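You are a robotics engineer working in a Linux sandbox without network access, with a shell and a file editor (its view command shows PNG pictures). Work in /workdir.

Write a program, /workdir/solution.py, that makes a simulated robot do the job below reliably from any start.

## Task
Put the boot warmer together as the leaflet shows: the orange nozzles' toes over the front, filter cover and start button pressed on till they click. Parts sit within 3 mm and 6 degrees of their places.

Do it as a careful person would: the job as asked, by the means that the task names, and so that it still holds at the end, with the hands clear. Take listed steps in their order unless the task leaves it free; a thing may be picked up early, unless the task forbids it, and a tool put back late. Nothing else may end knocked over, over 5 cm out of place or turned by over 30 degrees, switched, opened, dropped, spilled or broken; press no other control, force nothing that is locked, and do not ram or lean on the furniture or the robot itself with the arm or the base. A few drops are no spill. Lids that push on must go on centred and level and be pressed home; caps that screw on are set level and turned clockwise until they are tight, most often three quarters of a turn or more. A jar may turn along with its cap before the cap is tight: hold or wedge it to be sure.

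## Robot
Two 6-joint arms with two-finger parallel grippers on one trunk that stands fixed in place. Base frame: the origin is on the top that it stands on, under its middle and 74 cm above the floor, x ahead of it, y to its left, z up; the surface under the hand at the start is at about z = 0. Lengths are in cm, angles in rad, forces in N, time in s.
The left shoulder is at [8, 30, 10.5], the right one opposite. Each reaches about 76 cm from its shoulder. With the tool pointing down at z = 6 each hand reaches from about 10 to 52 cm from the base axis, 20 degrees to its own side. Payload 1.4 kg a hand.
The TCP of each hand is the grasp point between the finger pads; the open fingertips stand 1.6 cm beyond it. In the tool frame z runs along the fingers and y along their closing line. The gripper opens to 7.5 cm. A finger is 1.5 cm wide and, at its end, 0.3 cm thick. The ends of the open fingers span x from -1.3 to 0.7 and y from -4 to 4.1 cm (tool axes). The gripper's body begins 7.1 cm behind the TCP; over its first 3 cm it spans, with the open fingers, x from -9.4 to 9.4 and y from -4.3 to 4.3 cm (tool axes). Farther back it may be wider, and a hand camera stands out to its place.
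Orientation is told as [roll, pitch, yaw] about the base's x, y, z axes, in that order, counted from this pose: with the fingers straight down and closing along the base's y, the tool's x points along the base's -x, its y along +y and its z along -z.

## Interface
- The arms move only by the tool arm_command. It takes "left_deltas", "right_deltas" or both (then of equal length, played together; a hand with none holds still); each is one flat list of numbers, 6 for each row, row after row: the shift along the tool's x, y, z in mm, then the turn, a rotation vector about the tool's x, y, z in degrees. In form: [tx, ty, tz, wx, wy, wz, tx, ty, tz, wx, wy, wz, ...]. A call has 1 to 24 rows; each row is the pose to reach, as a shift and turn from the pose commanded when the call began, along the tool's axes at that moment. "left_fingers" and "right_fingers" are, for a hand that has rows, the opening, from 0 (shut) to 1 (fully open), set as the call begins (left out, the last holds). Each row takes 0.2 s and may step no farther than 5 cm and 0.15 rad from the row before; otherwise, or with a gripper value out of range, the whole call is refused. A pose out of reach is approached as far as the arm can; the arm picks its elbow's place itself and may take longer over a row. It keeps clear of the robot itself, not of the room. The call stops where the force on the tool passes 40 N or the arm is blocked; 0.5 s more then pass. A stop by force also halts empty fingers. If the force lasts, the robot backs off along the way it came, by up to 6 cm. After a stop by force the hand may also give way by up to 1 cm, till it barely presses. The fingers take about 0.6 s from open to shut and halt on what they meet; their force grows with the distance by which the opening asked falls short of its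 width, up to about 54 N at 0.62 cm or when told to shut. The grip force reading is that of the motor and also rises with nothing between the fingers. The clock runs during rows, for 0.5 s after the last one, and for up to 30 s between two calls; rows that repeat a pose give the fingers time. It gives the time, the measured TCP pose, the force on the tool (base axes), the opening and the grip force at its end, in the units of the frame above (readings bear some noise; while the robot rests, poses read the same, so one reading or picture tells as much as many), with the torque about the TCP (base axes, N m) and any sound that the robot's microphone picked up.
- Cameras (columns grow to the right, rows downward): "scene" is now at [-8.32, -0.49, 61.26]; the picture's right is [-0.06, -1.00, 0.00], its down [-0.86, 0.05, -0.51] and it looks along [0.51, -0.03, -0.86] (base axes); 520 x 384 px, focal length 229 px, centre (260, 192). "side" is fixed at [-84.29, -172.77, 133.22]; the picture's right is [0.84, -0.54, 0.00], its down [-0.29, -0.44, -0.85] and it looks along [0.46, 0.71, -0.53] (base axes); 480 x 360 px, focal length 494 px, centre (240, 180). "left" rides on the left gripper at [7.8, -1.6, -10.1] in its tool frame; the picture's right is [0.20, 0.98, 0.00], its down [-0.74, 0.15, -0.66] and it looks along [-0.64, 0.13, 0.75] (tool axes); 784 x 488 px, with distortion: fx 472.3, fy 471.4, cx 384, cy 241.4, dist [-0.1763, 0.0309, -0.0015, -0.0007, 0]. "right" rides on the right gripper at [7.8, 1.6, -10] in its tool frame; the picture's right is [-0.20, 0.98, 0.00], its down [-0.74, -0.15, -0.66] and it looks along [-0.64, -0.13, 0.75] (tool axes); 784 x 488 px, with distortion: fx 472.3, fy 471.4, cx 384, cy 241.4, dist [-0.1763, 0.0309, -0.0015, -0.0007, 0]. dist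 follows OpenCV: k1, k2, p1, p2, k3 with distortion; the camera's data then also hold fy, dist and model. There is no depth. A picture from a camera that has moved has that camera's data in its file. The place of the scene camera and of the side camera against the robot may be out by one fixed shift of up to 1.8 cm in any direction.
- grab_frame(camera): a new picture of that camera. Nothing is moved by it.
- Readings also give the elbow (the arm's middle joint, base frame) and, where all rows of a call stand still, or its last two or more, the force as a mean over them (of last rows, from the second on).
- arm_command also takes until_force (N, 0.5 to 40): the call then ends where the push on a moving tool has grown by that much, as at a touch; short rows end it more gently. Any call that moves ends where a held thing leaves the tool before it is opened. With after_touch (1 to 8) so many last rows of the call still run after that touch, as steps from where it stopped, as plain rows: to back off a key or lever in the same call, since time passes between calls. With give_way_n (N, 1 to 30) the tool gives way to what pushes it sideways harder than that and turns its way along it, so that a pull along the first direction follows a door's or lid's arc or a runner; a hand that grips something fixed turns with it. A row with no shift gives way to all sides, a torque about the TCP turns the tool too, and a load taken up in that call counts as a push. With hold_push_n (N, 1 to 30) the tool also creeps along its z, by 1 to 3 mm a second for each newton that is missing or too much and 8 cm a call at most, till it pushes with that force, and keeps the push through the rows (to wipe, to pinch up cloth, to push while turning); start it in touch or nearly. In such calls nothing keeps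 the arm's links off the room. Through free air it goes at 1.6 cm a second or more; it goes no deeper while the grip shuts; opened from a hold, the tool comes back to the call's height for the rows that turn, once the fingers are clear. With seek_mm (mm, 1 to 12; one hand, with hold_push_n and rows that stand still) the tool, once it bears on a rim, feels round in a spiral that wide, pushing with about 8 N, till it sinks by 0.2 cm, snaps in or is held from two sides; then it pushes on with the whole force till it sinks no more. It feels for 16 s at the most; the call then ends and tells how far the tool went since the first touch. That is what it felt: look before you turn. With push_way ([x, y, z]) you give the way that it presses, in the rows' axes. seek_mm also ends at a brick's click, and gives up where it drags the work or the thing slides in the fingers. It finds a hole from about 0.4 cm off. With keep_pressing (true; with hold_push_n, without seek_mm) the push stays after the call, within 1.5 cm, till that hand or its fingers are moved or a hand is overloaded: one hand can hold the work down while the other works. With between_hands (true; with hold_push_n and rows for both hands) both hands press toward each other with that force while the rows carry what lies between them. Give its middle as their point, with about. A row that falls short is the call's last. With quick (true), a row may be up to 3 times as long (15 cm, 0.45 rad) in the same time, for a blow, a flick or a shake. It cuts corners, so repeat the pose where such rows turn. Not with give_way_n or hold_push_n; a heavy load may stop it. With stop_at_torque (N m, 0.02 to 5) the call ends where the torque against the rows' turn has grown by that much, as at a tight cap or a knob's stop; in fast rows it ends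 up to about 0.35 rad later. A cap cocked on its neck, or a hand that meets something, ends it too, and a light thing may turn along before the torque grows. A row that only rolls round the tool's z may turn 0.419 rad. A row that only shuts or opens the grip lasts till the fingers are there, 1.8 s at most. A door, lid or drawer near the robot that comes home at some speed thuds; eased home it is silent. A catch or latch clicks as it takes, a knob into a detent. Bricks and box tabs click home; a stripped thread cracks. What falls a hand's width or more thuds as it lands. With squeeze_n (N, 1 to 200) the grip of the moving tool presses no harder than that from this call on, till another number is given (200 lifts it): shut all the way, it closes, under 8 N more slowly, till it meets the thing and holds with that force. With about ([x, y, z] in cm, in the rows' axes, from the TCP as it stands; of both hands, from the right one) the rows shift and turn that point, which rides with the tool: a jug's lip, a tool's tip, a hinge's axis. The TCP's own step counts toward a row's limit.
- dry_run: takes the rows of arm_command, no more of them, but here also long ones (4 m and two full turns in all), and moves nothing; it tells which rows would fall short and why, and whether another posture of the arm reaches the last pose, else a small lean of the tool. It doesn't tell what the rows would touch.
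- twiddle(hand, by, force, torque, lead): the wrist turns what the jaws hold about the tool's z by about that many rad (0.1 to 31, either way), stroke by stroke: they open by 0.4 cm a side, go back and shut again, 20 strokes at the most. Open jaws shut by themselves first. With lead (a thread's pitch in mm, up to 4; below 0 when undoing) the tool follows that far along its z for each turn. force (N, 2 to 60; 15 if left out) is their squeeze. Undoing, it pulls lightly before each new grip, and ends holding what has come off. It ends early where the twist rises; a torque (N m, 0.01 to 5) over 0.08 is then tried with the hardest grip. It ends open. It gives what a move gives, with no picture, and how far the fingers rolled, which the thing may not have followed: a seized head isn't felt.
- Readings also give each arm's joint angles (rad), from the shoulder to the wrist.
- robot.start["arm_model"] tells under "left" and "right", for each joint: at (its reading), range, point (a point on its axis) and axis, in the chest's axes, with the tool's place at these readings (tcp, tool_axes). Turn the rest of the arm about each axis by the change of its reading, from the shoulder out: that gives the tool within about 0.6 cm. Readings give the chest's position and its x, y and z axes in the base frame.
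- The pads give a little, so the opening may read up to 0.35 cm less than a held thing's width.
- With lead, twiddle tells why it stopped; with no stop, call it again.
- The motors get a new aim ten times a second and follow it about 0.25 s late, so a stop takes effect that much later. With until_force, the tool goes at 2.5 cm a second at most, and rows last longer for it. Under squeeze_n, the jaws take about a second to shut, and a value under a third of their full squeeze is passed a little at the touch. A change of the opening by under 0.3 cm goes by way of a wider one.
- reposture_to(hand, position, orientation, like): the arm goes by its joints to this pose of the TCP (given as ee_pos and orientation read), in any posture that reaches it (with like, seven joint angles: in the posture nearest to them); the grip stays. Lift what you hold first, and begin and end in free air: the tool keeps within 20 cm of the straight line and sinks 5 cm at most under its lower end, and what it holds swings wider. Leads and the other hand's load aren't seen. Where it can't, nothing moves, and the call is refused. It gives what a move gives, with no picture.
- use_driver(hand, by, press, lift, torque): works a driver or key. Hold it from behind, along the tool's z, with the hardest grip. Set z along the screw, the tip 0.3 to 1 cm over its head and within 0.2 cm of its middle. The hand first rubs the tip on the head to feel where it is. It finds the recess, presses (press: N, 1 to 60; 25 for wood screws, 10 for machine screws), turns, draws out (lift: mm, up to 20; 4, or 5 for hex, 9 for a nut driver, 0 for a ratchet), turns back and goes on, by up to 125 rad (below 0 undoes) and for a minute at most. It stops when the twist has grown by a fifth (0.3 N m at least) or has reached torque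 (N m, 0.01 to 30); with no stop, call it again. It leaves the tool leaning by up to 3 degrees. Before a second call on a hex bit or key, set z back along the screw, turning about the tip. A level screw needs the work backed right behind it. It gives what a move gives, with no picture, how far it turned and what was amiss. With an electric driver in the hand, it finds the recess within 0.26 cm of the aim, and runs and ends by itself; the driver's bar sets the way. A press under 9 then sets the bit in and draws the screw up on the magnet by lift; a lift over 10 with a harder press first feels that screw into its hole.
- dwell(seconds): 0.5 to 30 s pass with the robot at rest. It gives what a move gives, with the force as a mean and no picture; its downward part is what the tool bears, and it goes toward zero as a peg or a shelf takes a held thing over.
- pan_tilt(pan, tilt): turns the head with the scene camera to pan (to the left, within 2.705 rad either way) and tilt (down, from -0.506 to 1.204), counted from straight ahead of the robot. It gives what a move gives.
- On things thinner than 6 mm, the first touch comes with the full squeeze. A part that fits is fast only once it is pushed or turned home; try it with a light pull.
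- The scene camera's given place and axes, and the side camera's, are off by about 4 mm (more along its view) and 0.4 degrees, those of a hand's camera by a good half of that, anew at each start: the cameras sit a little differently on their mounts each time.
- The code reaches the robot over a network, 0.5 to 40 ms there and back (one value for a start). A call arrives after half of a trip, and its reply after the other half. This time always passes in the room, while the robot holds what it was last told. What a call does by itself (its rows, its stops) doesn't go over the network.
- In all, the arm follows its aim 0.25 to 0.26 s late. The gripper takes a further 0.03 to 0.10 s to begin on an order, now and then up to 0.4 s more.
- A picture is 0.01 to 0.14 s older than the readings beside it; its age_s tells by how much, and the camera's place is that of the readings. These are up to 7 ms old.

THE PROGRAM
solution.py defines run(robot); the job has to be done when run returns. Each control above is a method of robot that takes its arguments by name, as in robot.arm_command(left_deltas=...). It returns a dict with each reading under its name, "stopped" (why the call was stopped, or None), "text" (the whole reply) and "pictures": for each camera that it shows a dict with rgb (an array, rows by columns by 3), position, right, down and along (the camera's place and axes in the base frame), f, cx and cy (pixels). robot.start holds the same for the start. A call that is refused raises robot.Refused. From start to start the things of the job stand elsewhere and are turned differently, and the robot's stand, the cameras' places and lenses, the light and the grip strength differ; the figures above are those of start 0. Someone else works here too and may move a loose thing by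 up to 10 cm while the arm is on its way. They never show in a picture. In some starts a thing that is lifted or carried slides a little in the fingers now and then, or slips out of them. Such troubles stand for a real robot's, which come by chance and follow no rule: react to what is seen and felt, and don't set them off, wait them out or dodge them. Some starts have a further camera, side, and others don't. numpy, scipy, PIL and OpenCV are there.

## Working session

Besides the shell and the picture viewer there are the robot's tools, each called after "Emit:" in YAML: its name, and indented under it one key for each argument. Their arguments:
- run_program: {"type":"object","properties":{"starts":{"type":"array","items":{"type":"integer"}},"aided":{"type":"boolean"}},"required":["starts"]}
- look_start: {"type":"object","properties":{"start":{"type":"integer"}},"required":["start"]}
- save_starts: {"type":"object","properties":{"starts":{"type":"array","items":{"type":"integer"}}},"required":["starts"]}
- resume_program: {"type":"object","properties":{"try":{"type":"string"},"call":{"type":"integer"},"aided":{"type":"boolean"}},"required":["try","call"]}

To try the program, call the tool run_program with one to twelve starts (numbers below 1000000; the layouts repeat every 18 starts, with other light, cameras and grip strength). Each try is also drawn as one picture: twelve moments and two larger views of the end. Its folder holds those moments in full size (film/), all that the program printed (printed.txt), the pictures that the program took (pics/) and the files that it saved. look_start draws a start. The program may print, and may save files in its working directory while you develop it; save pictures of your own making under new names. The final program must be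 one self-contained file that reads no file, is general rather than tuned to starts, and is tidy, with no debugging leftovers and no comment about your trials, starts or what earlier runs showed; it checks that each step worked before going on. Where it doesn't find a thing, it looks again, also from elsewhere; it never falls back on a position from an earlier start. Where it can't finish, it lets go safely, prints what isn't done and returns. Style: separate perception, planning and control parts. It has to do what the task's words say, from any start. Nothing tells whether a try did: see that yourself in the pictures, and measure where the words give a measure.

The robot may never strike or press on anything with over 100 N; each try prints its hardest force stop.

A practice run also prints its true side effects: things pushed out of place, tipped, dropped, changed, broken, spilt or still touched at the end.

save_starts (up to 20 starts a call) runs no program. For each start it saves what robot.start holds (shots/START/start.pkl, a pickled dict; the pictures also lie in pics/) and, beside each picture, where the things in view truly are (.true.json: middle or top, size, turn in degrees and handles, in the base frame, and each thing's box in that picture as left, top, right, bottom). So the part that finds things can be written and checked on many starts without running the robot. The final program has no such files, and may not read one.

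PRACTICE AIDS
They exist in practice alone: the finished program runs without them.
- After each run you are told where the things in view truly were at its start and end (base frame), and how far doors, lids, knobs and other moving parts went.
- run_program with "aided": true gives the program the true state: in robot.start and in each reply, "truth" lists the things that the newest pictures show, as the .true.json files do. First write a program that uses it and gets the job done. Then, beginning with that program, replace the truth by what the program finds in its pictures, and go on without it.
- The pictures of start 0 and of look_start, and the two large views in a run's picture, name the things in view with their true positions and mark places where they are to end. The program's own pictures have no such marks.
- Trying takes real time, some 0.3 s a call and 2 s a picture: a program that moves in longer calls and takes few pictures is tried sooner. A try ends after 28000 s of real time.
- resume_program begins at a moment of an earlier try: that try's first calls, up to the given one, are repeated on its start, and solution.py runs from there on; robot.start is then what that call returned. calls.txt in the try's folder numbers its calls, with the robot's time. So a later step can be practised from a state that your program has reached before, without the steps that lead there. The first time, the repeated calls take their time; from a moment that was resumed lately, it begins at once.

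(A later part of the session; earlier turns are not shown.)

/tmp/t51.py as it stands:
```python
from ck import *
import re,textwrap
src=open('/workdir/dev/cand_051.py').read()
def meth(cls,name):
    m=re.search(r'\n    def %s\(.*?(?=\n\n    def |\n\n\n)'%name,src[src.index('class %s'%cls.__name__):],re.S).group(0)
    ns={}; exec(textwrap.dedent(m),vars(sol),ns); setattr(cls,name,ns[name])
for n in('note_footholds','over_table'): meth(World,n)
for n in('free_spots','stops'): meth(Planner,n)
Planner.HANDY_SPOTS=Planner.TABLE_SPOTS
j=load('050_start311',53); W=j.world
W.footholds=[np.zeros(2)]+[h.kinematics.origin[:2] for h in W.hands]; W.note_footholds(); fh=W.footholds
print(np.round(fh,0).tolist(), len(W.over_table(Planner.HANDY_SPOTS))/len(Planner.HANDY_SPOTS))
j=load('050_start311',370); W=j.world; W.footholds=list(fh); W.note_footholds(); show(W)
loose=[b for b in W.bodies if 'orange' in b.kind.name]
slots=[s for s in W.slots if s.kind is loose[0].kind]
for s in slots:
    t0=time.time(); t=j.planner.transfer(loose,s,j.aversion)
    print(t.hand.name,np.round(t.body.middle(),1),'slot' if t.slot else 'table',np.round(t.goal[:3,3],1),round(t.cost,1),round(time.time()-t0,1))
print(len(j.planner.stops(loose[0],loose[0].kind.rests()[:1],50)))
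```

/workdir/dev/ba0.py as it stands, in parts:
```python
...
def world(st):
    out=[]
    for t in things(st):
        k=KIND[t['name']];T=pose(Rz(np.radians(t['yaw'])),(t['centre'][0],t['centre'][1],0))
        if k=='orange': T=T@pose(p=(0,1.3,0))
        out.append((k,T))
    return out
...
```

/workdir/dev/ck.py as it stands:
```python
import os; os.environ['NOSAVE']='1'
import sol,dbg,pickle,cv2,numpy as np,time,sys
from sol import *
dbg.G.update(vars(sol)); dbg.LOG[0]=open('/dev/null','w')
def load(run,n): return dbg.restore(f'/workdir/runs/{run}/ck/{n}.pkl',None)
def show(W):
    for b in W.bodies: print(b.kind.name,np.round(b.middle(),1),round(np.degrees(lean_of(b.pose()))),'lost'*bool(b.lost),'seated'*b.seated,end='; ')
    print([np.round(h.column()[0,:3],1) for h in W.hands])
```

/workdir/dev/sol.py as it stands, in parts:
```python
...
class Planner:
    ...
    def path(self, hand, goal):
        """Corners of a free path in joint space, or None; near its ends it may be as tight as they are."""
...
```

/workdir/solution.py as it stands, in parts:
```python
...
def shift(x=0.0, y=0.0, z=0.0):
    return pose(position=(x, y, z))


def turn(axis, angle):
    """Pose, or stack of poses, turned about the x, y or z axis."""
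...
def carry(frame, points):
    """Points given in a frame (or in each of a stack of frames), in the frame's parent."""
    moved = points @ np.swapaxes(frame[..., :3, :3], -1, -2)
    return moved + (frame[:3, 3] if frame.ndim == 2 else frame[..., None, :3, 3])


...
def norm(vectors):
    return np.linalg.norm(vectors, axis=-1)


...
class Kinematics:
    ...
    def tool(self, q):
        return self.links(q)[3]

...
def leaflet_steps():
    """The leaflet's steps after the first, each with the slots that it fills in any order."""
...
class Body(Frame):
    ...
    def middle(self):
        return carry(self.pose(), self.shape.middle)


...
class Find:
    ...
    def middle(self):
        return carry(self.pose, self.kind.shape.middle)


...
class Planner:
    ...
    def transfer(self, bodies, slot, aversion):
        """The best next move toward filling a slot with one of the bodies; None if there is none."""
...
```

```bash
cd /workdir/dev && grep -n "    def transfer" -A42 ../solution.py | cut -c1-140; grep -n "def hardest_slot" -A8 ../solution.py; sed -n 436,446p ../runs/050_start311/log.txt | cut -c1-200; for d in ../runs/04[689]_start* ../runs/050_start*; do n=${d##*start}; if [ $((n%18)) = 5 ] || [ $((n%18)) = 16 ]; then echo $d; grep -h "TRANSFER orange" $d/log.txt 2>/dev/null | head -5 | cut -c1-130; fi; done
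```

```text
1850:    def transfer(self, bodies, slot, aversion):
1851-        """The best next move toward filling a slot with one of the bodies; None if there is none."""
1852-        options = []
1853-        for room, step in self.GRASP_SETS:
1854-            if min((option.cost for option in options), default=np.inf) > 2:
1855-                options += self.direct_moves(bodies, grasps_of(slot.kind, room, step), slot, aversion)
1856-        for room, step in self.GRASP_SETS:
1857-            if min(option.cost for option in options) > 6:
1858-                options += [self.detour(body, room, step, slot, aversion) for body in bodies]
1859-        if min(option.cost for option in options) == np.inf:
1860-            options += self.direct_moves(bodies, grasps_of(slot.kind, 1.1, 10, spares=True), slot, aversion)
1861-        if min(option.cost for option in options) == np.inf:
1862-            options += [self.detour(body, 1.1, 10, slot, aversion, anywhere=40) for body in bodies]
1863-        best = min(options, key=lambda option: option.cost)
1864-        return best if np.isfinite(best.cost) else None
1865-
1866-    def direct_moves(self, bodies, grasps, slot, aversion):
1867-        goals, place = self.slot_costs(bodies[0], grasps, slot)
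1868-        return [self.best_move(body, grasps, place, goals, slot, aversion) for body in bodies]
1869-
1870-    def make_room(self, body, aversion):
1871-        """A move that takes away a loose part that bars the way to a body, or else the nearest; None if there is none."""
1872-        def gap(other):
1873-            return self.gaps(carry(body.pose(), body.shape.skin)[None], 0.0, [(other.shape, other.pose())], 20.0)[0]
1874-
1875-        def open_without(other):
1876-            self.absent = other
1877-            costs = self.pick_costs(body, grasps, body.kind.equivalents())
1878-            self.absent = None
1879-            return np.isfinite(costs).any()
1880-
1881-        grasps = grasps_of(body.kind, 1.1, 10, lean_of(body.pose()) > 1.0)
1882-        loose = sorted((other for other in self.world.bodies
1883-                        if other.kind.grips and other.parent is None and other is not body and gap(other) < 20), key=gap)
1884-        barring = [] if open_without(None) else [other for other in loose if open_without(other)]
1885-        for other in barring + [other for other in loose if gap(other) < 7]:
1886-            move = self.detour(other, 1.4, 10, None, aversion)
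1887-            if np.isfinite(move.cost):
1888-                return move
1889-        return None
1890-
1891-    def best_move(self, body, grasps, onward, goals, slot, aversion):
1892-        """The cheapest pick, given the onward costs by hand, grasp and goal; an awkward one is sought in finer turns."""
1840:    def hardest_slot(self, slots, bodies):
1841-        """The slot that would be hardest to reach once the others are filled."""
1842-        def cost(slot):
1843-            self.imagined = [(other.kind.shape, self.seat(other)) for other in slots if other is not slot]
1844-            grasps = grasps_of(slot.kind, 2.2, 15)
1845-            costs = self.slot_costs(next(body for body in bodies if body.kind is slot.kind), grasps, slot)[1].min(2)
1846-            self.imagined = []
1847-            return np.minimum(costs.min(1), 20).sum()
1848-        return max(slots, key=cost) if len(slots) > 1 else slots[0]
  misfit black tube 0.02 0.26 0.2
#368 606 r n3 [ 38.3  -15.36  17.61] lag [ 0.03 -0.04 -0.17] [-0.2  0.4 -0.1] F [ 0  0 -1] o5.29 g0 {'fingers': 0.71}  
#369 608 r n7 [ 35.28 -14.84  23.32] lag [ 0.12  0.07 -0.15] [0.1 0.3 0.3] F [-1 -1 -3] o5.29 g0   
#370 LOOK 127 right base:0.90/0.0 teal:0.99/0.2 grey:0.82/0.1 black:0.92/1.0 
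CHECKPOINT 370
#371 612 r n13 [ 32.96 -43.79  40.09] lag [ 0.01 -0.   -0.08] [ 0.3  0.5 -0.3] F [0 0 0] o5.29 g0   
#372 613 r n0 [ 32.95 -43.81  40.09] lag [ 0.   -0.02 -0.08] [ 0.3  0.5 -0.2] F [0 1 0] o5.29 g0   
#373 LOOK 128 scene base:0.98/0.2 pan:0.94/0.6 grey:0.85/0.5 grey:0.88/0.3 grey:0.94/0.3 cover:0.95/0.8 black:0.85/1.0 grey:0.96/0.2 teal:0.86/1.0 teal:0.93/1.0 orang:0.80/1.0 black:0.88/1.0 orang:0.9
TRANSFER orange nozzle left at [29.3  6.8 -0. ] -> table [34.7 37.5  0. ] lean 0 tilt 10 wide 7.5 cost 4.4 real 1079s
#374 627 l n22 [28.22  8.04 11.5 ] lag [ 0.27  0.14 -0.1 ] [ 0.1 -0.4  0.1] F [-4  2 -1] o7.45 g0 {'fingers': 1.0}  
#375 LOOK 129 left base:0.59/0.1 pan:0.98/0.3 orang:0.93/1.0 grey:0.91/0.1 grey:0.76/0.1 
../runs/046_start268
../runs/046_start275
../runs/048_start286
TRANSFER orange nozzle right at [ 30.6 -52.8   0. ] -> slot [ 44.1 -33.6  19.9] lean 0 tilt 40 wide 5.7 cost 0.6 real 1295s
TRANSFER orange nozzle left at [28.3  4.3  0. ] -> table [31.1  3.7  0. ] lean 0 tilt 10 wide 5.7 cost 3.8 real 1370s
TRANSFER orange nozzle right at [31.   3.8 -0. ] -> slot [ 42.6 -12.   19.9] lean 0 tilt 40 wide 5.7 cost 0.4 real 1422s
../runs/048_start293
TRANSFER orange nozzle right at [ 37.1 -56.3   0. ] -> table [39.2  0.   0. ] lean 0 tilt 30 wide 5.7 cost 4.2 real 1155s
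TRANSFER orange nozzle left at [39.1  0.1  0. ] -> slot [ 17. -18.  20.] lean 0 tilt 50 wide 5.7 cost 0.8 real 1213s
TRANSFER orange nozzle left at [29.3  6.8 -0. ] -> table [33.   1.3  0. ] lean 0 tilt 10 wide 7.5 cost 4.9 real 1275s
TRANSFER orange nozzle right at [33.1  1.3 -0. ] -> slot [ 38.5 -15.3  20. ] lean 0 tilt 40 wide 7.5 cost 1.1 real 1320s
../runs/049_start304
../runs/050_start311
TRANSFER orange nozzle left at [29.3  6.8 -0. ] -> table [34.7 37.5  0. ] lean 0 tilt 10 wide 7.5 cost 4.4 real 1079s
TRANSFER orange nozzle right at [ 36.7 -56.3  -0. ] -> table [28.9  0.7  0. ] lean 0 tilt 10 wide 5.7 cost 4.2 real 1410s
TRANSFER orange nozzle right at [ 30.1 -59.7  -0. ] -> table [20.2  1.1  0. ] lean 0 tilt 10 wide 7.5 cost 4.9 real 1711s
TRANSFER orange nozzle right at [ 30.1 -59.7  -0. ] -> table [22.1 -0.7  0. ] lean 0 tilt 30 wide 7.5 cost 4.8 real 2057s
TRANSFER orange nozzle right at [ 30.1 -59.7  -0. ] -> table [30.7 -1.1  0. ] lean 0 tilt 50 wide 7.5 cost 5.8 real 2153s
```

```bash
cd /workdir/dev && grep -n "def park(" -A12 ../solution.py | cut -c1-130; grep -n "self\.q\b *=\|self.q," ../solution.py | head -4; python3 - <<'E'
s=open('/tmp/t51.py').read()
s=s[:s.index('for s in slots:')]+'''
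P=j.planner
def rep(t): return None if t is None or t.hand is None else (t.hand.name,np.round(t.body.middle(),1),'slot' if t.slot else 'table',np.round(t.goal[:3,3],1),round(t.cost,1))
r=load('050_start311',391).world.hands[1]
W.hands[1].q=r.q.copy(); print(np.round(W.hands[1].kinematics.tool(r.q)[:3,3]))
for seed in eval(sys.argv[1]):
    P.random=np.random.default_rng(seed)
    t0=time.time(); print(seed,rep(P.transfer(loose,slots[0],j.aversion)),round(time.time()-t0,1),flush=True)
'''
open('/tmp/t51c.py','w').write(s)
E
export OMP_NUM_THREADS=1 OPENBLAS_NUM_THREADS=1; (PYTHONPATH=.:$PYTHONPATH timeout 45 python3 /tmp/t51c.py "[0,1,2]" | tail -n +3 > /tmp/a.txt &  PYTHONPATH=.:$PYTHONPATH timeout 45 python3 /tmp/t51c.py "[3,4,5]" | tail -n +3 > /tmp/b.txt; wait); cat /tmp/a.txt /tmp/b.txt
```

```text
2137:    def park(self):
2138-        """Gets out of the way; if it cannot, it stays until the other arm has made room."""
2139-        if norm(self.hand.q - self.PARKED) > 0.15:
2140-            try:
2141-                self.back_off()
2142-                self.travel(self.PARKED)
2143-                self.renew_aim()
2144-            except (Setback, self.robot.Refused) as setback:
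2145-                print(f"Setback: {setback}.")
2146-
2147-    def renew_aim(self):
2148-        """Gives the aim as an absolute pose, since rows are relative and the robot may trim them without a word."""
2149-        orientation = Rotation.from_matrix(self.aim[:3, :3] @ FINGERS_DOWN.T).as_euler("xyz")
733:        self.q = self.kinematics.joints(self.read_pose)
769:        self.read_pose, self.q = read_pose, q
[ 34. -44.  39.]
0 ('right', array([28. ,  6.7,  3.2]), 'table', array([22.5, 10.3,  0. ]), np.float64(4.3)) 10.9
1 ('right', array([28. ,  6.7,  3.2]), 'table', array([20.3,  2.6,  0. ]), np.float64(4.1)) 11.8
2 ('right', array([ 38. , -56. ,   3.2]), 'table', array([40.7,  0. ,  0. ]), np.float64(4.2)) 12.2
[ 34. -44.  39.]
3 ('right', array([28. ,  6.7,  3.2]), 'table', array([20.2,  2.6,  0. ]), np.float64(4.4)) 10.7
4 ('right', array([28. ,  6.7,  3.2]), 'table', array([23.3,  8.6,  0. ]), np.float64(4.0)) 12.2
5 ('right', array([28. ,  6.7,  3.2]), 'table', array([24.8, 10.1,  0. ]), np.float64(4.1)) 12.0
```

Emit:
run_program:
  starts: [329,322,321,325]

```text
start 329: the program ran to its end; ended at 718 s after 461 calls; force stops 0; side effects: none; picture: runs/051_start329/film.png
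truly, at the start (base frame, cm): boot warmer base middle [28.0, -20.6, 3.6], turned 7.0 degrees; drip pan middle [37.6, -4.7, 0.8], turned 4.0 degrees; long grey tube middle [44.4, 6.6, 5.2], turned -19.0 degrees; long grey tube middle [15.0, 10.7, 5.2], turned -37.0 degrees; long grey tube middle [17.1, -40.5, 5.2], turned 160.0 degrees; long grey tube middle [32.4, -38.0, 5.2], turned 163.0 degrees; short black tube middle [14.3, -2.7, 3.7], turned 164.0 degrees; orange boot nozzle middle [27.9, 6.8, 3.2], turned -88.0 degrees; teal glove nozzle middle [39.1, 15.3, 3.4], turned -94.0 degrees; short black tube middle [44.0, -35.6, 3.7], turned -25.0 degrees; orange boot nozzle middle [38.0, -55.7, 3.2], turned 105.0 degrees; teal glove nozzle middle [40.5, -45.2, 3.4], turned -119.0 degrees; air filter middle [30.0, -50.2, 1.6], turned -65.0 degrees; cedar cartridge middle [57.0, -55.1, 1.6], turned -108.0 degrees; filter cover middle [20.5, -64.4, 1.9], turned -37.0 degrees; start button middle [30.4, 15.3, 0.9], turned -21.0 degrees
truly, at the end (base frame, cm): boot warmer base middle [28.0, -20.6, 3.6], turned 7.0 degrees; drip pan middle [27.5, -16.5, 5.8], turned 7.0 degrees; long grey tube middle [16.8, -17.7, 10.6], turned -70.0 degrees; long grey tube middle [38.2, -15.2, 10.6], turned -92.0 degrees; long grey tube middle [23.9, -16.9, 10.6], turned -87.0 degrees; long grey tube middle [31.1, -16.0, 10.6], turned -162.0 degrees; short black tube middle [16.8, -17.7, 17.6], turned 160.0 degrees; orange boot nozzle middle [17.0, -19.0, 22.6], turned 7.0 degrees; teal glove nozzle middle [23.9, -16.9, 17.3], turned -158.0 degrees; short black tube middle [38.3, -15.2, 17.6], turned -18.0 degrees; orange boot nozzle middle [38.5, -16.5, 22.6], turned 7.0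 degrees; teal glove nozzle middle [31.1, -16.0, 17.3], turned -79.0 degrees; air filter middle [19.5, -26.5, 6.6], turned -24.0 degrees; cedar cartridge middle [23.8, -25.9, 6.6], turned -91.0 degrees; filter cover middle [21.6, -26.2, 6.9], turned 7.0 degrees; start button middle [38.0, -24.5, 6.0], turned -77.0 degrees
The boot warmer is put together.

start 322: the program ran to its end; ended at 736 s after 472 calls; force stops 0; side effects: none; picture: runs/051_start322/film.png
truly, at the start (base frame, cm): boot warmer base middle [39.1, -23.1, 3.6], turned -86.0 degrees; drip pan middle [37.8, -3.1, 0.8], turned 0.0 degrees; long grey tube middle [46.0, 7.8, 5.2], turned -54.0 degrees; long grey tube middle [52.7, 19.3, 5.2], turned 24.0 degrees; long grey tube middle [48.8, -50.2, 5.2], turned 95.0 degrees; long grey tube middle [14.4, -33.1, 5.2], turned 85.0 degrees; short black tube middle [7.8, -9.3, 3.7], turned 59.0 degrees; orange boot nozzle middle [28.9, 5.3, 3.2], turned 152.0 degrees; teal glove nozzle middle [37.1, 12.7, 3.4], turned -71.0 degrees; short black tube middle [11.7, -47.1, 3.7], turned -78.0 degrees; orange boot nozzle middle [29.2, -53.1, 3.2], turned -78.0 degrees; teal glove nozzle middle [36.6, -43.8, 3.4], turned -89.0 degrees; air filter middle [19.8, -45.1, 1.6], turned 9.0 degrees; cedar cartridge middle [25.2, -60.4, 1.6], turned -38.0 degrees; filter cover middle [41.5, -58.9, 1.9], turned -25.0 degrees; start button middle [36.3, 19.6, 0.9], turned -53.0 degrees
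truly, at the end (base frame, cm): boot warmer base middle [39.1, -23.1, 3.6], turned -86.0 degrees; drip pan middle [43.2, -22.9, 5.8], turned 94.0 degrees; long grey tube middle [43.9, -33.6, 10.6], turned -106.0 degrees; long grey tube middle [43.4, -26.4, 10.6], turned -31.0 degrees; long grey tube middle [43.0, -19.2, 10.6], turned 144.0 degrees; long grey tube middle [42.7, -12.1, 10.6], turned -77.0 degrees; short black tube middle [43.9, -33.6, 17.6], turned 0.0 degrees; orange boot nozzle middle [41.3, -12.2, 22.6], turned -86.0 degrees; teal glove nozzle middle [43.5, -26.4, 17.3], turned -143.0 degrees; short black tube middle [42.7, -12.1, 17.6], turned 34.0 degrees; orange boot nozzle middle [42.6, -33.7, 22.6], turned -86.0 degrees; teal glove nozzle middle [43.0, -19.3, 17.3], turned -101.0 degrees; air filter middle [33.8, -14.2, 6.6], turned 114.0 degrees; cedar cartridge middle [34.0, -18.7, 6.6], turned 47.0 degrees; filter cover middle [33.9, -16.4, 6.9], turned 94.0 degrees; start button middle [34.7, -32.9, 5.9], turned -79.0 degrees
Setback: the air filter has moved.
The boot warmer is put together.

start 321: the program ran to its end; ended at 736 s after 461 calls; force stops 0; side effects: none; picture: runs/051_start321/film.png
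truly, at the start (base frame, cm): boot warmer base middle [34.8, -14.0, 3.6], turned -89.0 degrees; drip pan middle [45.4, 18.5, 0.8], turned 98.0 degrees; long grey tube middle [49.7, -2.0, 5.2], turned 104.0 degrees; long grey tube middle [20.1, -6.4, 5.2], turned 103.0 degrees; long grey tube middle [43.8, -38.7, 5.2], turned -156.0 degrees; long grey tube middle [20.8, -33.9, 5.2], turned -147.0 degrees; short black tube middle [14.6, 18.6, 3.7], turned -135.0 degrees; orange boot nozzle middle [14.1, 9.1, 3.2], turned -122.0 degrees; teal glove nozzle middle [22.5, 17.0, 3.4], turned -144.0 degrees; short black tube middle [56.3, -41.7, 3.7], turned 18.0 degrees; orange boot nozzle middle [34.2, -42.7, 3.2], turned 124.0 degrees; teal glove nozzle middle [35.4, -33.9, 3.4], turned -91.0 degrees; air filter middle [16.6, -23.9, 1.6], turned -80.0 degrees; cedar cartridge middle [10.9, -42.5, 1.6], turned 77.0 degrees; filter cover middle [31.1, -57.0, 1.9], turned 126.0 degrees; start button middle [35.9, 17.9, 0.9], turned 36.0 degrees
truly, at the end (base frame, cm): boot warmer base middle [34.8, -14.0, 3.6], turned -89.0 degrees; drip pan middle [39.1, -13.9, 5.8], turned 92.0 degrees; long grey tube middle [38.8, -3.1, 10.6], turned 98.0 degrees; long grey tube middle [39.1, -17.5, 10.6], turned 51.0 degrees; long grey tube middle [39.3, -24.7, 10.6], turned -129.0 degrees; long grey tube middle [38.9, -10.3, 10.6], turned -83.0 degrees; short black tube middle [38.9, -3.2, 17.6], turned -149.0 degrees; orange boot nozzle middle [37.6, -3.2, 22.6], turned -89.0 degrees; teal glove nozzle middle [39.1, -17.6, 17.3], turned 150.0 degrees; short black tube middle [39.2, -24.7, 17.6], turned 32.0 degrees; orange boot nozzle middle [37.9, -24.7, 22.6], turned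 -88.0 degrees; teal glove nozzle middle [38.9, -10.3, 17.3], turned -146.0 degrees; air filter middle [29.9, -5.1, 6.6], turned -135.0 degrees; cedar cartridge middle [30.0, -9.3, 6.6], turned 135.0 degrees; filter cover middle [29.9, -7.1, 6.9], turned -89.0 degrees; start button middle [30.1, -23.6, 5.9], turned -5.0 degrees
Setback: the orange nozzle is not where it was.
The boot warmer is put together.

start 325: the program ran to its end; ended at 816 s after 551 calls; force stops 0; side effects: none; picture: runs/051_start325/film.png
truly, at the start (base frame, cm): boot warmer base middle [34.3, 18.4, 3.6], turned 167.0 degrees; drip pan middle [41.3, 38.7, 0.8], turned -2.0 degrees; long grey tube middle [46.4, 48.1, 5.2], turned 176.0 degrees; long grey tube middle [14.7, 61.9, 5.2], turned 14.0 degrees; long grey tube middle [48.3, -5.2, 5.2], turned 18.0 degrees; long grey tube middle [34.6, 2.4, 5.2], turned -92.0 degrees; short black tube middle [33.5, 64.7, 3.7], turned 137.0 degrees; orange boot nozzle middle [21.3, 42.4, 3.2], turned -68.0 degrees; teal glove nozzle middle [22.6, 51.0, 3.4], turned -91.0 degrees; short black tube middle [30.8, -21.3, 3.7], turned -166.0 degrees; orange boot nozzle middle [26.0, -14.6, 3.2], turned -104.0 degrees; teal glove nozzle middle [41.5, -7.2, 3.4], turned -170.0 degrees; air filter middle [20.1, 1.4, 1.6], turned -96.0 degrees; cedar cartridge middle [48.1, 1.0, 1.6], turned 35.0 degrees; filter cover middle [44.5, -21.5, 1.9], turned 173.0 degrees; start button middle [26.0, 57.4, 0.9], turned -128.0 degrees
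truly, at the end (base frame, cm): boot warmer base middle [34.3, 18.4, 3.6], turned 167.0 degrees; drip pan middle [33.3, 14.3, 5.8], turned -12.0 degrees; long grey tube middle [29.8, 15.2, 10.6], turned 120.0 degrees; long grey tube middle [36.9, 13.6, 10.6], turned -92.0 degrees; long grey tube middle [22.8, 16.6, 10.6], turned 75.0 degrees; long grey tube middle [43.9, 12.0, 10.6], turned -75.0 degrees; short black tube middle [43.9, 12.0, 17.6], turned 81.0 degrees; orange boot nozzle middle [23.1, 18.0, 22.6], turned 166.0 degrees; teal glove nozzle middle [29.9, 15.1, 17.3], turned -168.0 degrees; short black tube middle [22.8, 16.7, 17.6], turned -139.0 degrees; orange boot nozzle middle [44.2, 13.2, 22.6], turned 166.0 degrees; teal glove nozzle middle [36.8, 13.6, 17.3], turned -157.0 degrees; air filter middle [44.2, 21.1, 6.6], turned -52.0 degrees; cedar cartridge middle [40.0, 22.1, 6.6], turned 12.0 degrees; filter cover middle [42.1, 21.6, 6.9], turned -13.0 degrees; start button middle [26.1, 25.4, 5.9], turned 176.0 degrees
The boot warmer is put together.
```

Emit:
run_program:
  starts: [347,320,323,324,327,333]

```text
start 347: the program ran to its end; ended at 740 s after 477 calls; force stops 0; side effects: none; picture: runs/052_start347/film.png
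truly, at the start (base frame, cm): boot warmer base middle [28.0, -20.6, 3.6], turned 7.0 degrees; drip pan middle [37.6, -4.7, 0.8], turned 4.0 degrees; long grey tube middle [44.4, 6.6, 5.2], turned -19.0 degrees; long grey tube middle [15.0, 10.7, 5.2], turned -37.0 degrees; long grey tube middle [17.1, -40.5, 5.2], turned 160.0 degrees; long grey tube middle [32.4, -38.0, 5.2], turned 163.0 degrees; short black tube middle [14.3, -2.7, 3.7], turned 164.0 degrees; orange boot nozzle middle [27.9, 6.8, 3.2], turned -88.0 degrees; teal glove nozzle middle [39.1, 15.3, 3.4], turned -94.0 degrees; short black tube middle [44.0, -35.6, 3.7], turned -25.0 degrees; orange boot nozzle middle [38.0, -55.7, 3.2], turned 105.0 degrees; teal glove nozzle middle [40.5, -45.2, 3.4], turned -119.0 degrees; air filter middle [30.0, -50.2, 1.6], turned -65.0 degrees; cedar cartridge middle [57.0, -55.1, 1.6], turned -108.0 degrees; filter cover middle [20.5, -64.4, 1.9], turned -37.0 degrees; start button middle [30.4, 15.3, 0.9], turned -21.0 degrees
truly, at the end (base frame, cm): boot warmer base middle [28.0, -20.6, 3.6], turned 7.0 degrees; drip pan middle [27.5, -16.5, 5.8], turned 7.0 degrees; long grey tube middle [16.8, -17.7, 10.6], turned -66.0 degrees; long grey tube middle [38.3, -15.2, 10.6], turned -91.0 degrees; long grey tube middle [23.9, -16.8, 10.6], turned -90.0 degrees; long grey tube middle [31.1, -16.0, 10.6], turned -173.0 degrees; short black tube middle [16.8, -17.8, 17.6], turned 158.0 degrees; orange boot nozzle middle [38.3, -16.5, 22.6], turned 8.0 degrees; teal glove nozzle middle [23.9, -16.9, 17.3], turned -156.0 degrees; short black tube middle [38.2, -15.2, 17.6], turned -23.0 degrees; orange boot nozzle middle [17.0, -19.0, 22.6], turned 7.0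 degrees; teal glove nozzle middle [31.1, -15.9, 17.3], turned -64.0 degrees; air filter middle [19.6, -26.5, 6.6], turned -29.0 degrees; cedar cartridge middle [23.9, -26.0, 6.6], turned -120.0 degrees; filter cover middle [21.6, -26.2, 6.9], turned 7.0 degrees; start button middle [38.0, -24.5, 5.9], turned -76.0 degrees
The boot warmer is put together.

start 320: the program ran to its end; ended at 724 s after 469 calls; force stops 0; side effects: none; picture: runs/052_start320/film.png
truly, at the start (base frame, cm): boot warmer base middle [23.3, -6.6, 3.6], turned 167.0 degrees; drip pan middle [32.7, 11.5, 0.8], turned -5.0 degrees; long grey tube middle [46.6, 21.6, 5.2], turned -53.0 degrees; long grey tube middle [22.2, 35.9, 5.2], turned 2.0 degrees; long grey tube middle [28.3, -24.0, 5.2], turned -43.0 degrees; long grey tube middle [46.2, -52.3, 5.2], turned -112.0 degrees; short black tube middle [39.2, 19.9, 3.7], turned 107.0 degrees; orange boot nozzle middle [25.5, 20.8, 3.2], turned -94.0 degrees; teal glove nozzle middle [36.8, 29.5, 3.4], turned 20.0 degrees; short black tube middle [39.5, -26.5, 3.7], turned 127.0 degrees; orange boot nozzle middle [31.6, -36.7, 3.2], turned -96.0 degrees; teal glove nozzle middle [30.5, -30.5, 3.4], turned -84.0 degrees; air filter middle [13.0, -23.9, 1.6], turned -72.0 degrees; cedar cartridge middle [40.3, -44.6, 1.6], turned -40.0 degrees; filter cover middle [25.3, -48.8, 1.9], turned 67.0 degrees; start button middle [11.8, 17.1, 0.9], turned -93.0 degrees
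truly, at the end (base frame, cm): boot warmer base middle [23.3, -6.6, 3.6], turned 167.0 degrees; drip pan middle [22.4, -10.7, 5.8], turned -13.0 degrees; long grey tube middle [18.9, -9.9, 10.6], turned -109.0 degrees; long grey tube middle [11.9, -8.3, 10.6], turned -131.0 degrees; long grey tube middle [32.9, -13.1, 10.6], turned -24.0 degrees; long grey tube middle [25.8, -11.5, 10.6], turned -63.0 degrees; short black tube middle [11.9, -8.2, 17.6], turned 47.0 degrees; orange boot nozzle middle [33.1, -11.8, 22.6], turned 166.0 degrees; teal glove nozzle middle [25.9, -11.6, 17.3], turned -36.0 degrees; short black tube middle [32.8, -13.1, 17.6], turned 150.0 degrees; orange boot nozzle middle [12.2, -6.9, 22.6], turned 166.0 degrees; teal glove nozzle middle [18.9, -9.8, 17.3], turned 70.0 degrees; cedar cartridge middle [28.9, -3.0, 6.6], turned 35.0 degrees; filter cover middle [31.2, -3.5, 6.9], turned 167.0 degrees; start button middle [15.2, 0.4, 5.9], turned -132.0 degrees
The boot warmer is put together.

start 323: the program ran to its end; ended at 726 s after 472 calls; force stops 0; side effects: none; picture: runs/052_start323/film.png
truly, at the start (base frame, cm): boot warmer base middle [28.9, -15.4, 3.6], turned 176.0 degrees; drip pan middle [27.2, 8.2, 0.8], turned 9.0 degrees; long grey tube middle [38.8, 21.4, 5.2], turned 1.0 degrees; long grey tube middle [9.0, 7.6, 5.2], turned 13.0 degrees; long grey tube middle [35.1, -44.6, 5.2], turned 110.0 degrees; long grey tube middle [49.3, -27.4, 5.2], turned 75.0 degrees; short black tube middle [56.6, 26.5, 3.7], turned 136.0 degrees; orange boot nozzle middle [22.1, 20.0, 3.2], turned 157.0 degrees; teal glove nozzle middle [41.0, 32.0, 3.4], turned -87.0 degrees; short black tube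 middle [51.2, -52.8, 3.7], turned 149.0 degrees; orange boot nozzle middle [41.8, -36.8, 3.2], turned -92.0 degrees; teal glove nozzle middle [36.7, -30.2, 3.4], turned -109.0 degrees; air filter middle [27.9, -35.2, 1.6], turned -116.0 degrees; cedar cartridge middle [43.1, -53.6, 1.6], turned 99.0 degrees; filter cover middle [25.1, -51.2, 1.9], turned 170.0 degrees; start button middle [32.5, 26.9, 0.9], turned -54.0 degrees
truly, at the end (base frame, cm): boot warmer base middle [28.9, -15.4, 3.6], turned 176.0 degrees; drip pan middle [28.7, -19.6, 5.8], turned -4.0 degrees; long grey tube middle [25.1, -19.3, 10.6], turned -79.0 degrees; long grey tube middle [39.4, -20.3, 10.6], turned -62.0 degrees; long grey tube middle [32.2, -19.8, 10.6], turned 165.0 degrees; long grey tube middle [17.8, -18.8, 10.6], turned 118.0 degrees; short black tube middle [17.8, -18.8, 17.6], turned 54.0 degrees; orange boot nozzle middle [17.9, -17.4, 22.6], turned 175.0 degrees; teal glove nozzle middle [32.3, -19.8, 17.3], turned -153.0 degrees; short black tube middle [39.4, -20.3, 17.6], turned 161.0 degrees; orange boot nozzle middle [39.5, -18.9, 22.6], turned 176.0 degrees; teal glove nozzle middle [25.1, -19.4, 17.3], turned -109.0 degrees; air filter middle [38.3, -11.2, 6.6], turned -72.0 degrees; cedar cartridge middle [34.0, -11.0, 6.6], turned 143.0 degrees; filter cover middle [36.2, -11.1, 6.9], turned 176.0 degrees; start button middle [19.8, -9.8, 5.9], turned -126.0 degrees
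Setback: the drip pan seems not to have stayed in its place.
The boot warmer is put together.

start 324: the program ran to its end; ended at 724 s after 472 calls; force stops 0; side effects: none; picture: runs/052_start324/film.png
truly, at the start (base frame, cm): boot warmer base middle [32.5, -10.4, 3.6], turned -169.0 degrees; drip pan middle [35.4, 7.9, 0.8], turned -3.0 degrees; long grey tube middle [45.7, 22.8, 5.2], turned 136.0 degrees; long grey tube middle [7.7, 14.9, 5.2], turned -146.0 degrees; long grey tube middle [17.3, -38.9, 5.2], turned 23.0 degrees; long grey tube middle [50.1, -42.5, 5.2], turned -57.0 degrees; short black tube middle [25.3, 36.1, 3.7], turned -178.0 degrees; orange boot nozzle middle [23.5, 16.8, 3.2], turned -104.0 degrees; teal glove nozzle middle [37.9, 19.4, 3.4], turned -91.0 degrees; short black tube middle [22.8, -28.9, 3.7], turned -133.0 degrees; orange boot nozzle middle [29.6, -44.0, 3.2], turned -95.0 degrees; teal glove nozzle middle [35.8, -37.5, 3.4], turned -76.0 degrees; air filter middle [30.3, -28.5, 1.6], turned -110.0 degrees; cedar cartridge middle [49.7, -34.7, 1.6], turned -58.0 degrees; filter cover middle [40.5, -51.3, 1.9], turned 95.0 degrees; start button middle [23.7, 23.0, 0.9], turned -87.0 degrees
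truly, at the end (base frame, cm): boot warmer base middle [32.5, -10.4, 3.6], turned -169.0 degrees; drip pan middle [33.4, -14.5, 5.8], turned 11.0 degrees; long grey tube middle [22.8, -16.7, 10.6], turned 66.0 degrees; long grey tube middle [36.8, -13.7, 10.6], turned 129.0 degrees; long grey tube middle [29.8, -15.2, 10.6], turned 108.0 degrees; long grey tube middle [44.0, -12.4, 10.6], turned -17.0 degrees; short black tube middle [22.7, -16.7, 17.6], turned 63.0 degrees; orange boot nozzle middle [22.5, -15.4, 22.6], turned -168.0 degrees; teal glove nozzle middle [29.8, -15.2, 17.3], turned -118.0 degrees; short black tube middle [43.9, -12.3, 17.6], turned -104.0 degrees; orange boot nozzle middle [43.7, -11.1, 22.6], turned -168.0 degrees; teal glove nozzle middle [36.9, -13.7, 17.3], turned -21.0 degrees; air filter middle [40.5, -3.9, 6.6], turned -66.0 degrees; cedar cartridge middle [36.1, -4.7, 6.6], turned -3.0 degrees; filter cover middle [38.4, -4.3, 6.9], turned -169.0 degrees; start button middle [22.2, -7.4, 5.9], turned 142.0 degrees
Setback: the left arm was held up.
The boot warmer is put together.

start 327: the program ran to its end; ended at 762 s after 473 calls; force stops 0; side effects: none; picture: runs/052_start327/film.png
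truly, at the start (base frame, cm): boot warmer base middle [26.1, 3.2, 3.6], turned 157.0 degrees; drip pan middle [37.8, 26.9, 0.8], turned 0.0 degrees; long grey tube middle [16.7, 25.8, 5.2], turned 24.0 degrees; long grey tube middle [45.4, 48.0, 5.2], turned -82.0 degrees; long grey tube middle [43.6, -15.6, 5.2], turned 140.0 degrees; long grey tube middle [28.0, -23.7, 5.2], turned 77.0 degrees; short black tube middle [13.1, 47.6, 3.7], turned -138.0 degrees; orange boot nozzle middle [21.4, 36.8, 3.2], turned -99.0 degrees; teal glove nozzle middle [36.2, 36.8, 3.4], turned -87.0 degrees; short black tube middle [42.8, -44.4, 3.7], turned 139.0 degrees; orange boot nozzle middle [39.2, -23.6, 3.2], turned -100.0 degrees; teal glove nozzle middle [34.5, -15.9, 3.4], turned 99.0 degrees; air filter middle [21.6, -14.6, 1.6], turned -120.0 degrees; cedar cartridge middle [48.8, -24.1, 1.6], turned -51.0 degrees; filter cover middle [25.2, -32.4, 1.9], turned -9.0 degrees; start button middle [28.7, 37.8, 0.9], turned -63.0 degrees
truly, at the end (base frame, cm): boot warmer base middle [26.1, 3.2, 3.6], turned 157.0 degrees; drip pan middle [24.5, -0.7, 5.8], turned -23.0 degrees; long grey tube middle [14.5, 3.5, 10.6], turned 178.0 degrees; long grey tube middle [27.8, -2.0, 10.6], turned -158.0 degrees; long grey tube middle [21.2, 0.7, 10.6], turned -168.0 degrees; long grey tube middle [34.4, -4.7, 10.6], turned 98.0 degrees; short black tube middle [14.5, 3.5, 17.6], turned 58.0 degrees; orange boot nozzle middle [15.0, 4.7, 22.6], turned 158.0 degrees; teal glove nozzle middle [27.8, -2.0, 17.3], turned -158.0 degrees; short black tube middle [34.4, -4.7, 17.6], turned -138.0 degrees; orange boot nozzle middle [34.9, -3.5, 22.6], turned 158.0 degrees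; teal glove nozzle middle [21.2, 0.7, 17.3], turned 132.0 degrees; air filter middle [36.4, 4.2, 6.6], turned -94.0 degrees; cedar cartridge middle [32.3, 5.9, 6.6], turned -12.0 degrees; filter cover middle [34.4, 5.0, 6.9], turned 157.0 degrees; start button middle [19.3, 11.5, 5.9], turned -133.0 degrees
The boot warmer is put together.

start 333: the program ran to its end; ended at 705 s after 446 calls; force stops 0; side effects: none; picture: runs/052_start333/film.png
truly, at the start (base frame, cm): boot warmer base middle [34.5, -9.7, 3.6], turned -91.0 degrees; drip pan middle [34.2, 11.8, 0.8], turned -1.0 degrees; long grey tube middle [16.7, 31.0, 5.2], turned 81.0 degrees; long grey tube middle [2.0, 15.9, 5.2], turned 115.0 degrees; long grey tube middle [39.7, -31.6, 5.2], turned -69.0 degrees; long grey tube middle [41.6, -45.0, 5.2], turned -14.0 degrees; short black tube middle [40.0, 22.9, 3.7], turned 163.0 degrees; orange boot nozzle middle [30.0, 21.0, 3.2], turned -66.0 degrees; teal glove nozzle middle [21.0, 23.9, 3.4], turned -68.0 degrees; short black tube middle [30.8, -51.0, 3.7], turned 26.0 degrees; orange boot nozzle middle [34.2, -38.6, 3.2], turned -85.0 degrees; teal glove nozzle middle [29.6, -32.3, 3.4], turned -102.0 degrees; air filter middle [16.0, -24.9, 1.6], turned -111.0 degrees; cedar cartridge middle [6.1, -6.6, 1.6], turned -139.0 degrees; filter cover middle [19.9, -48.7, 1.9], turned -4.0 degrees; start button middle [31.3, 34.6, 0.9], turned 34.0 degrees
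truly, at the end (base frame, cm): boot warmer base middle [34.5, -9.7, 3.6], turned -91.0 degrees; drip pan middle [38.7, -9.7, 5.8], turned -91.0 degrees; long grey tube middle [38.9, 1.1, 10.6], turned 97.0 degrees; long grey tube middle [38.8, -6.2, 10.6], turned -4.0 degrees; long grey tube middle [38.5, -20.5, 10.6], turned -53.0 degrees; long grey tube middle [38.6, -13.4, 10.6], turned 10.0 degrees; short black tube middle [38.9, 1.0, 17.6], turned 131.0 degrees; orange boot nozzle middle [37.6, 1.0, 22.6], turned -91.0 degrees; teal glove nozzle middle [38.9, -6.2, 17.3], turned -143.0 degrees; short black tube middle [38.5, -20.5, 17.6], turned 58.0 degrees; orange boot nozzle middle [37.2, -20.4, 22.6], turned -91.0 degrees; teal glove nozzle middle [38.7, -13.4, 17.3], turned -46.0 degrees; air filter middle [29.9, -0.5, 6.6], turned 64.0 degrees; cedar cartridge middle [29.8, -4.8, 6.6], turned 150.0 degrees; filter cover middle [29.8, -2.6, 6.9], turned 89.0 degrees; start button middle [29.3, -19.1, 5.9], turned -9.0 degrees
The boot warmer is put together.
```

```bash
cd /workdir && cmp solution.py runs/052_start320/solution.py && cmp solution.py runs/051_start329/solution.py && echo "same file" && cat > /tmp/meas.py <<'E'
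import numpy as np, solution as S
D={ # base; pan; greys; blacks; oranges; teals; filter; cedar; cover; button
329:[(28.0,-20.6,7),[(27.5,-16.5,7)],[(16.8,-17.7),(38.2,-15.2),(23.9,-16.9),(31.1,-16.0)],[(16.8,-17.7),(38.3,-15.2)],[(17.0,-19.0,7),(38.5,-16.5,7)],[(23.9,-16.9),(31.1,-16.0)],[(19.5,-26.5)],[(23.8,-25.9)],[(21.6,-26.2,7)],[(38.0,-24.5)]],
322:[(39.1,-23.1,-86),[(43.2,-22.9,94)],[(43.9,-33.6),(43.4,-26.4),(43.0,-19.2),(42.7,-12.1)],[(43.9,-33.6),(42.7,-12.1)],[(41.3,-12.2,-86),(42.6,-33.7,-86)],[(43.5,-26.4),(43.0,-19.3)],[(33.8,-14.2)],[(34.0,-18.7)],[(33.9,-16.4,94)],[(34.7,-32.9)]],
321:[(34.8,-14.0,-89),[(39.1,-13.9,92)],[(38.8,-3.1),(39.1,-17.5),(39.3,-24.7),(38.9,-10.3)],[(38.9,-3.2),(39.2,-24.7)],[(37.6,-3.2,-89),(37.9,-24.7,-88)],[(39.1,-17.6),(38.9,-10.3)],[(29.9,-5.1)],[(30.0,-9.3)],[(29.9,-7.1,-89)],[(30.1,-23.6)]],
325:[(34.3,18.4,167),[(33.3,14.3,-12)],[(29.8,15.2),(36.9,13.6),(22.8,16.6),(43.9,12.0)],[(43.9,12.0),(22.8,16.7)],[(23.1,18.0,166),(44.2,13.2,166)],[(29.9,15.1),(36.8,13.6)],[(44.2,21.1)],[(40.0,22.1)],[(42.1,21.6,-13)],[(26.1,25.4)]],
347:[(28.0,-20.6,7),[(27.5,-16.5,7)],[(16.8,-17.7),(38.3,-15.2),(23.9,-16.8),(31.1,-16.0)],[(16.8,-17.8),(38.2,-15.2)],[(38.3,-16.5,8),(17.0,-19.0,7)],[(23.9,-16.9),(31.1,-15.9)],[(19.6,-26.5)],[(23.9,-26.0)],[(21.6,-26.2,7)],[(38.0,-24.5)]],
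320:[(23.3,-6.6,167),[(22.4,-10.7,-13)],[(18.9,-9.9),(11.9,-8.3),(32.9,-13.1),(25.8,-11.5)],[(11.9,-8.2),(32.8,-13.1)],[(33.1,-11.8,166),(12.2,-6.9,166)],[(25.9,-11.6),(18.9,-9.8)],[],[(28.9,-3.0)],[(31.2,-3.5,167)],[(15.2,0.4)]],
323:[(28.9,-15.4,176),[(28.7,-19.6,-4)],[(25.1,-19.3),(39.4,-20.3),(32.2,-19.8),(17.8,-18.8)],[(17.8,-18.8),(39.4,-20.3)],[(17.9,-17.4,175),(39.5,-18.9,176)],[(32.3,-19.8),(25.1,-19.4)],[(38.3,-11.2)],[(34.0,-11.0)],[(36.2,-11.1,176)],[(19.8,-9.8)]],
324:[(32.5,-10.4,-169),[(33.4,-14.5,11)],[(22.8,-16.7),(36.8,-13.7),(29.8,-15.2),(44.0,-12.4)],[(22.7,-16.7),(43.9,-12.3)],[(22.5,-15.4,-168),(43.7,-11.1,-168)],[(29.8,-15.2),(36.9,-13.7)],[(40.5,-3.9)],[(36.1,-4.7)],[(38.4,-4.3,-169)],[(22.2,-7.4)]],
327:[(26.1,3.2,157),[(24.5,-0.7,-23)],[(14.5,3.5),(27.8,-2.0),(21.2,0.7),(34.4,-4.7)],[(14.5,3.5),(34.4,-4.7)],[(15.0,4.7,158),(34.9,-3.5,158)],[(27.8,-2.0),(21.2,0.7)],[(36.4,4.2)],[(32.3,5.9)],[(34.4,5.0,157)],[(19.3,11.5)]],
333:[(34.5,-9.7,-91),[(38.7,-9.7,-91)],[(38.9,1.1),(38.8,-6.2),(38.5,-20.5),(38.6,-13.4)],[(38.9,1.0),(38.5,-20.5)],[(37.6,1.0,-91),(37.2,-20.4,-91)],[(38.9,-6.2),(38.7,-13.4)],[(29.9,-0.5)],[(29.8,-4.8)],[(29.8,-2.6,89)],[(29.3,-19.1)]]}
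names=['pan','grey','black','orange','teal','air','cedar','cover','button']
slots=[s for st in S.leaflet_steps() for s in st]
for k,v in D.items():
    bx,by,a=v[0]; B=S.shift(bx,by,0)@S.turn('z',np.radians(a)); out=[]
    for n,ps in zip(names,v[1:]):
        want=[S.carry(B@s.seat,s.kind.shape.middle)[:2] for s in slots if n in s.kind.name]
        if not ps: out.append(n+':-'); continue
        d=max(min(np.linalg.norm(w-p[:2]) for w in want) for p in ps)*10
        m=360 if n=='orange' else 180
        an=max((abs((p[2]-a+m/2)%m-m/2) for p in ps if len(p)>2),default=None)
        out.append(f'{n}:{d:.1f}mm'+(f'/{an:.0f}d' if an is not None else ''))
    print(k,' '.join(out))
E
PYTHONPATH=. python3 /tmp/meas.py; for d in runs/051_* runs/052_*; do echo $d $(grep -c -i "click" $d/calls.txt) $(grep -c -i "thud" $d/calls.txt); done; ls runs/052_start320/film | tr '\n' ' '; ls runs/052_start320/pics | grep -i true | tail -2
```

```text
same file
runs/051_start321 0 0
runs/051_start322 0 0
runs/051_start325 0 0
runs/051_start329 0 0
runs/052_start320 0 0
runs/052_start323 0 0
runs/052_start324 0 0
runs/052_start327 0 0
runs/052_start333 0 0
runs/052_start347 0 0
00_0s.png 01_51s.png 02_87s.png 03_135s.png 04_215s.png 05_303s.png 06_398s.png 07_504s.png 08_573s.png 09_650s.png 10_706s.png 11_724s.png Traceback (most recent call last):
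  File "/tmp/meas.py", line 1, in <module>
    import numpy as np, solution as S
  File "/workdir/solution.py", line 12, in <module>
    import cv2
ModuleNotFoundError: No module named 'cv2'
```

View /workdir/runs/052_start320/film.png

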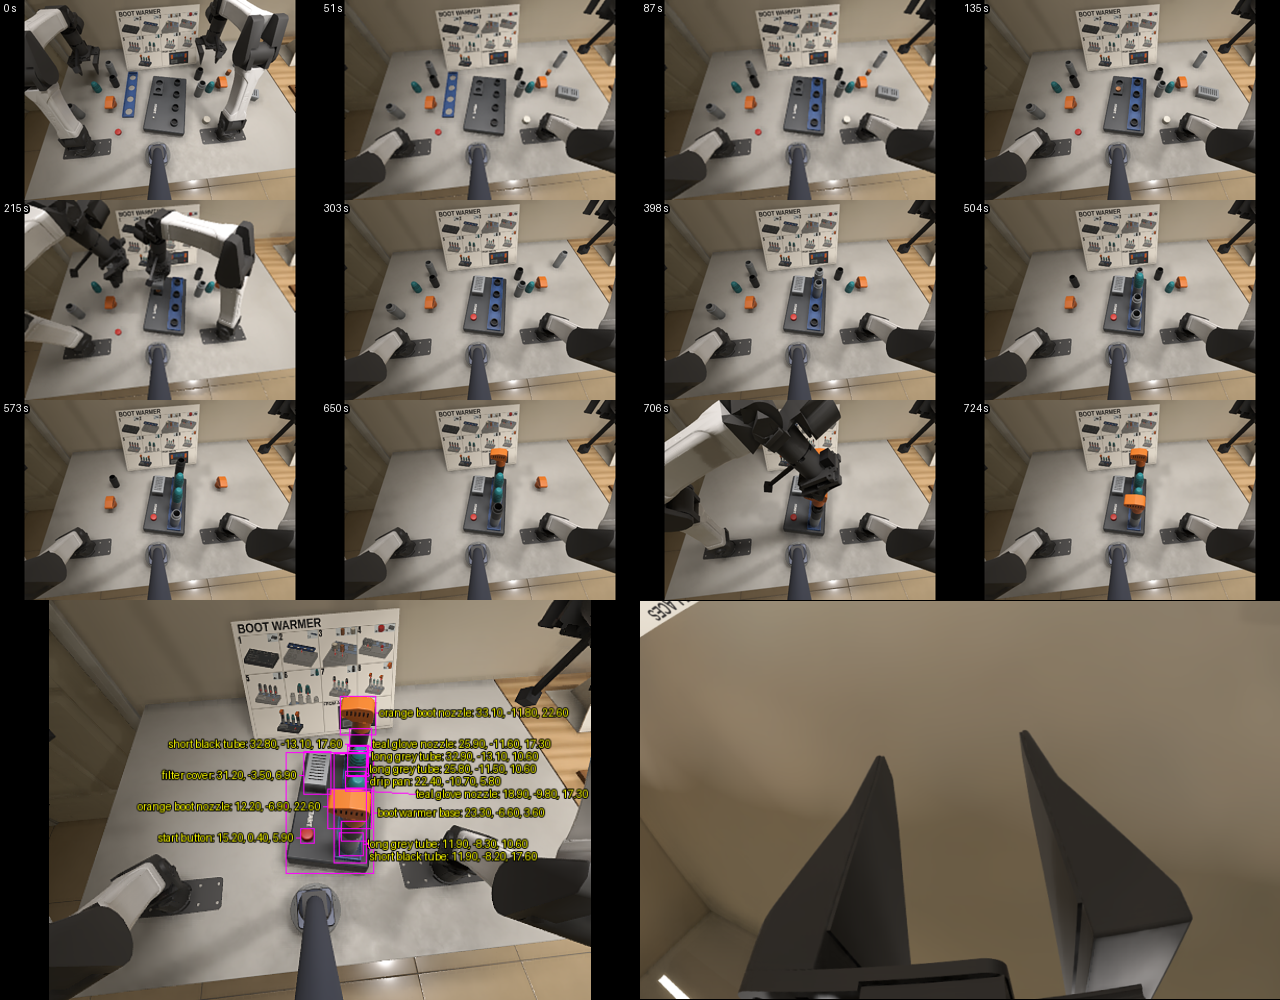

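```bash
cd /workdir && PYTHONPATH=.:$PYTHONPATH python3 /tmp/meas.py; head -3 runs/052_start320/calls.txt | cut -c1-160; python3 - <<'E'
import re,glob,cv2,numpy as np,os
fs=sorted(glob.glob('runs/052_start320/pics/*.png'))
print(len(fs),[os.path.basename(f) for f in fs[18:46]])
sc=[f for f in fs if 'scene' in f][:9]
t=[]
for f in sc:
    im=cv2.imread(f); h,w=im.shape[:2]; c=cv2.resize(im[int(h*.33):int(h*.72),int(w*.38):int(w*.75)],(480,375),interpolation=cv2.INTER_CUBIC)
    cv2.putText(c,os.path.basename(f),(5,20),0,0.6,(0,255,255),2); t.append(c)
cv2.imwrite('/tmp/f320.png',np.vstack([np.hstack(t[i*3:i*3+3]) for i in range(3)]))
E
```

```text
329 pan:0.7mm/0d grey:0.9mm black:1.3mm orange:1.6mm/0d teal:0.4mm air:0.6mm cedar:1.3mm cover:0.4mm/0d button:1.0mm
322 pan:1.3mm/0d grey:1.8mm black:1.8mm orange:1.4mm/0d teal:0.9mm air:2.0mm cedar:0.5mm cover:0.9mm/0d button:0.8mm
321 pan:1.0mm/1d grey:1.1mm black:1.1mm orange:1.1mm/1d teal:0.8mm air:1.3mm cedar:1.2mm cover:0.3mm/0d button:1.3mm
325 pan:0.6mm/1d grey:1.4mm black:1.2mm orange:0.6mm/1d teal:1.2mm air:0.8mm cedar:0.9mm cover:1.4mm/0d button:0.7mm
347 pan:0.7mm/0d grey:1.3mm black:0.9mm orange:1.1mm/1d teal:1.0mm air:0.5mm cedar:0.7mm cover:0.4mm/0d button:1.0mm
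320 pan:0.5mm/0d grey:0.8mm black:0.9mm orange:1.2mm/1d teal:1.0mm air:- cedar:0.6mm cover:0.0mm/0d button:0.3mm
323 pan:0.9mm/0d grey:0.9mm black:0.5mm orange:1.4mm/1d teal:1.1mm air:0.5mm cedar:1.0mm cover:0.2mm/0d button:0.6mm
324 pan:1.0mm/0d grey:1.5mm black:1.6mm orange:1.1mm/1d teal:1.5mm air:0.5mm cedar:1.3mm cover:0.8mm/0d button:1.0mm
327 pan:0.5mm/0d grey:1.9mm black:1.9mm orange:1.9mm/1d teal:0.8mm air:1.5mm cedar:1.2mm cover:1.2mm/0d button:0.2mm
333 pan:0.7mm/0d grey:0.8mm black:0.7mm orange:1.5mm/0d teal:1.4mm air:0.4mm cedar:1.2mm cover:0.3mm/0d button:0.4mm
1 1.0 s arm_command
2 3.1 s arm_command
3 4.0 s arm_command
159 ['064_scene.png', '067_right.png', '069_right.png', '075_right.png', '080_right.png', '081_left.png', '084_right.png', '085_left.png', '089_right.png', '090_left.png', '093_right.png', '099_scene.png', '101_right.png', '104_right.png', '108_right.png', '114_right.png', '115_left.png', '118_right.png', '119_left.png', '123_right.png', '124_left.png', '128_right.png', '135_scene.png', '137_right.png', '139_right.png', '146_right.png', '150_right.png', '151_left.png']
```

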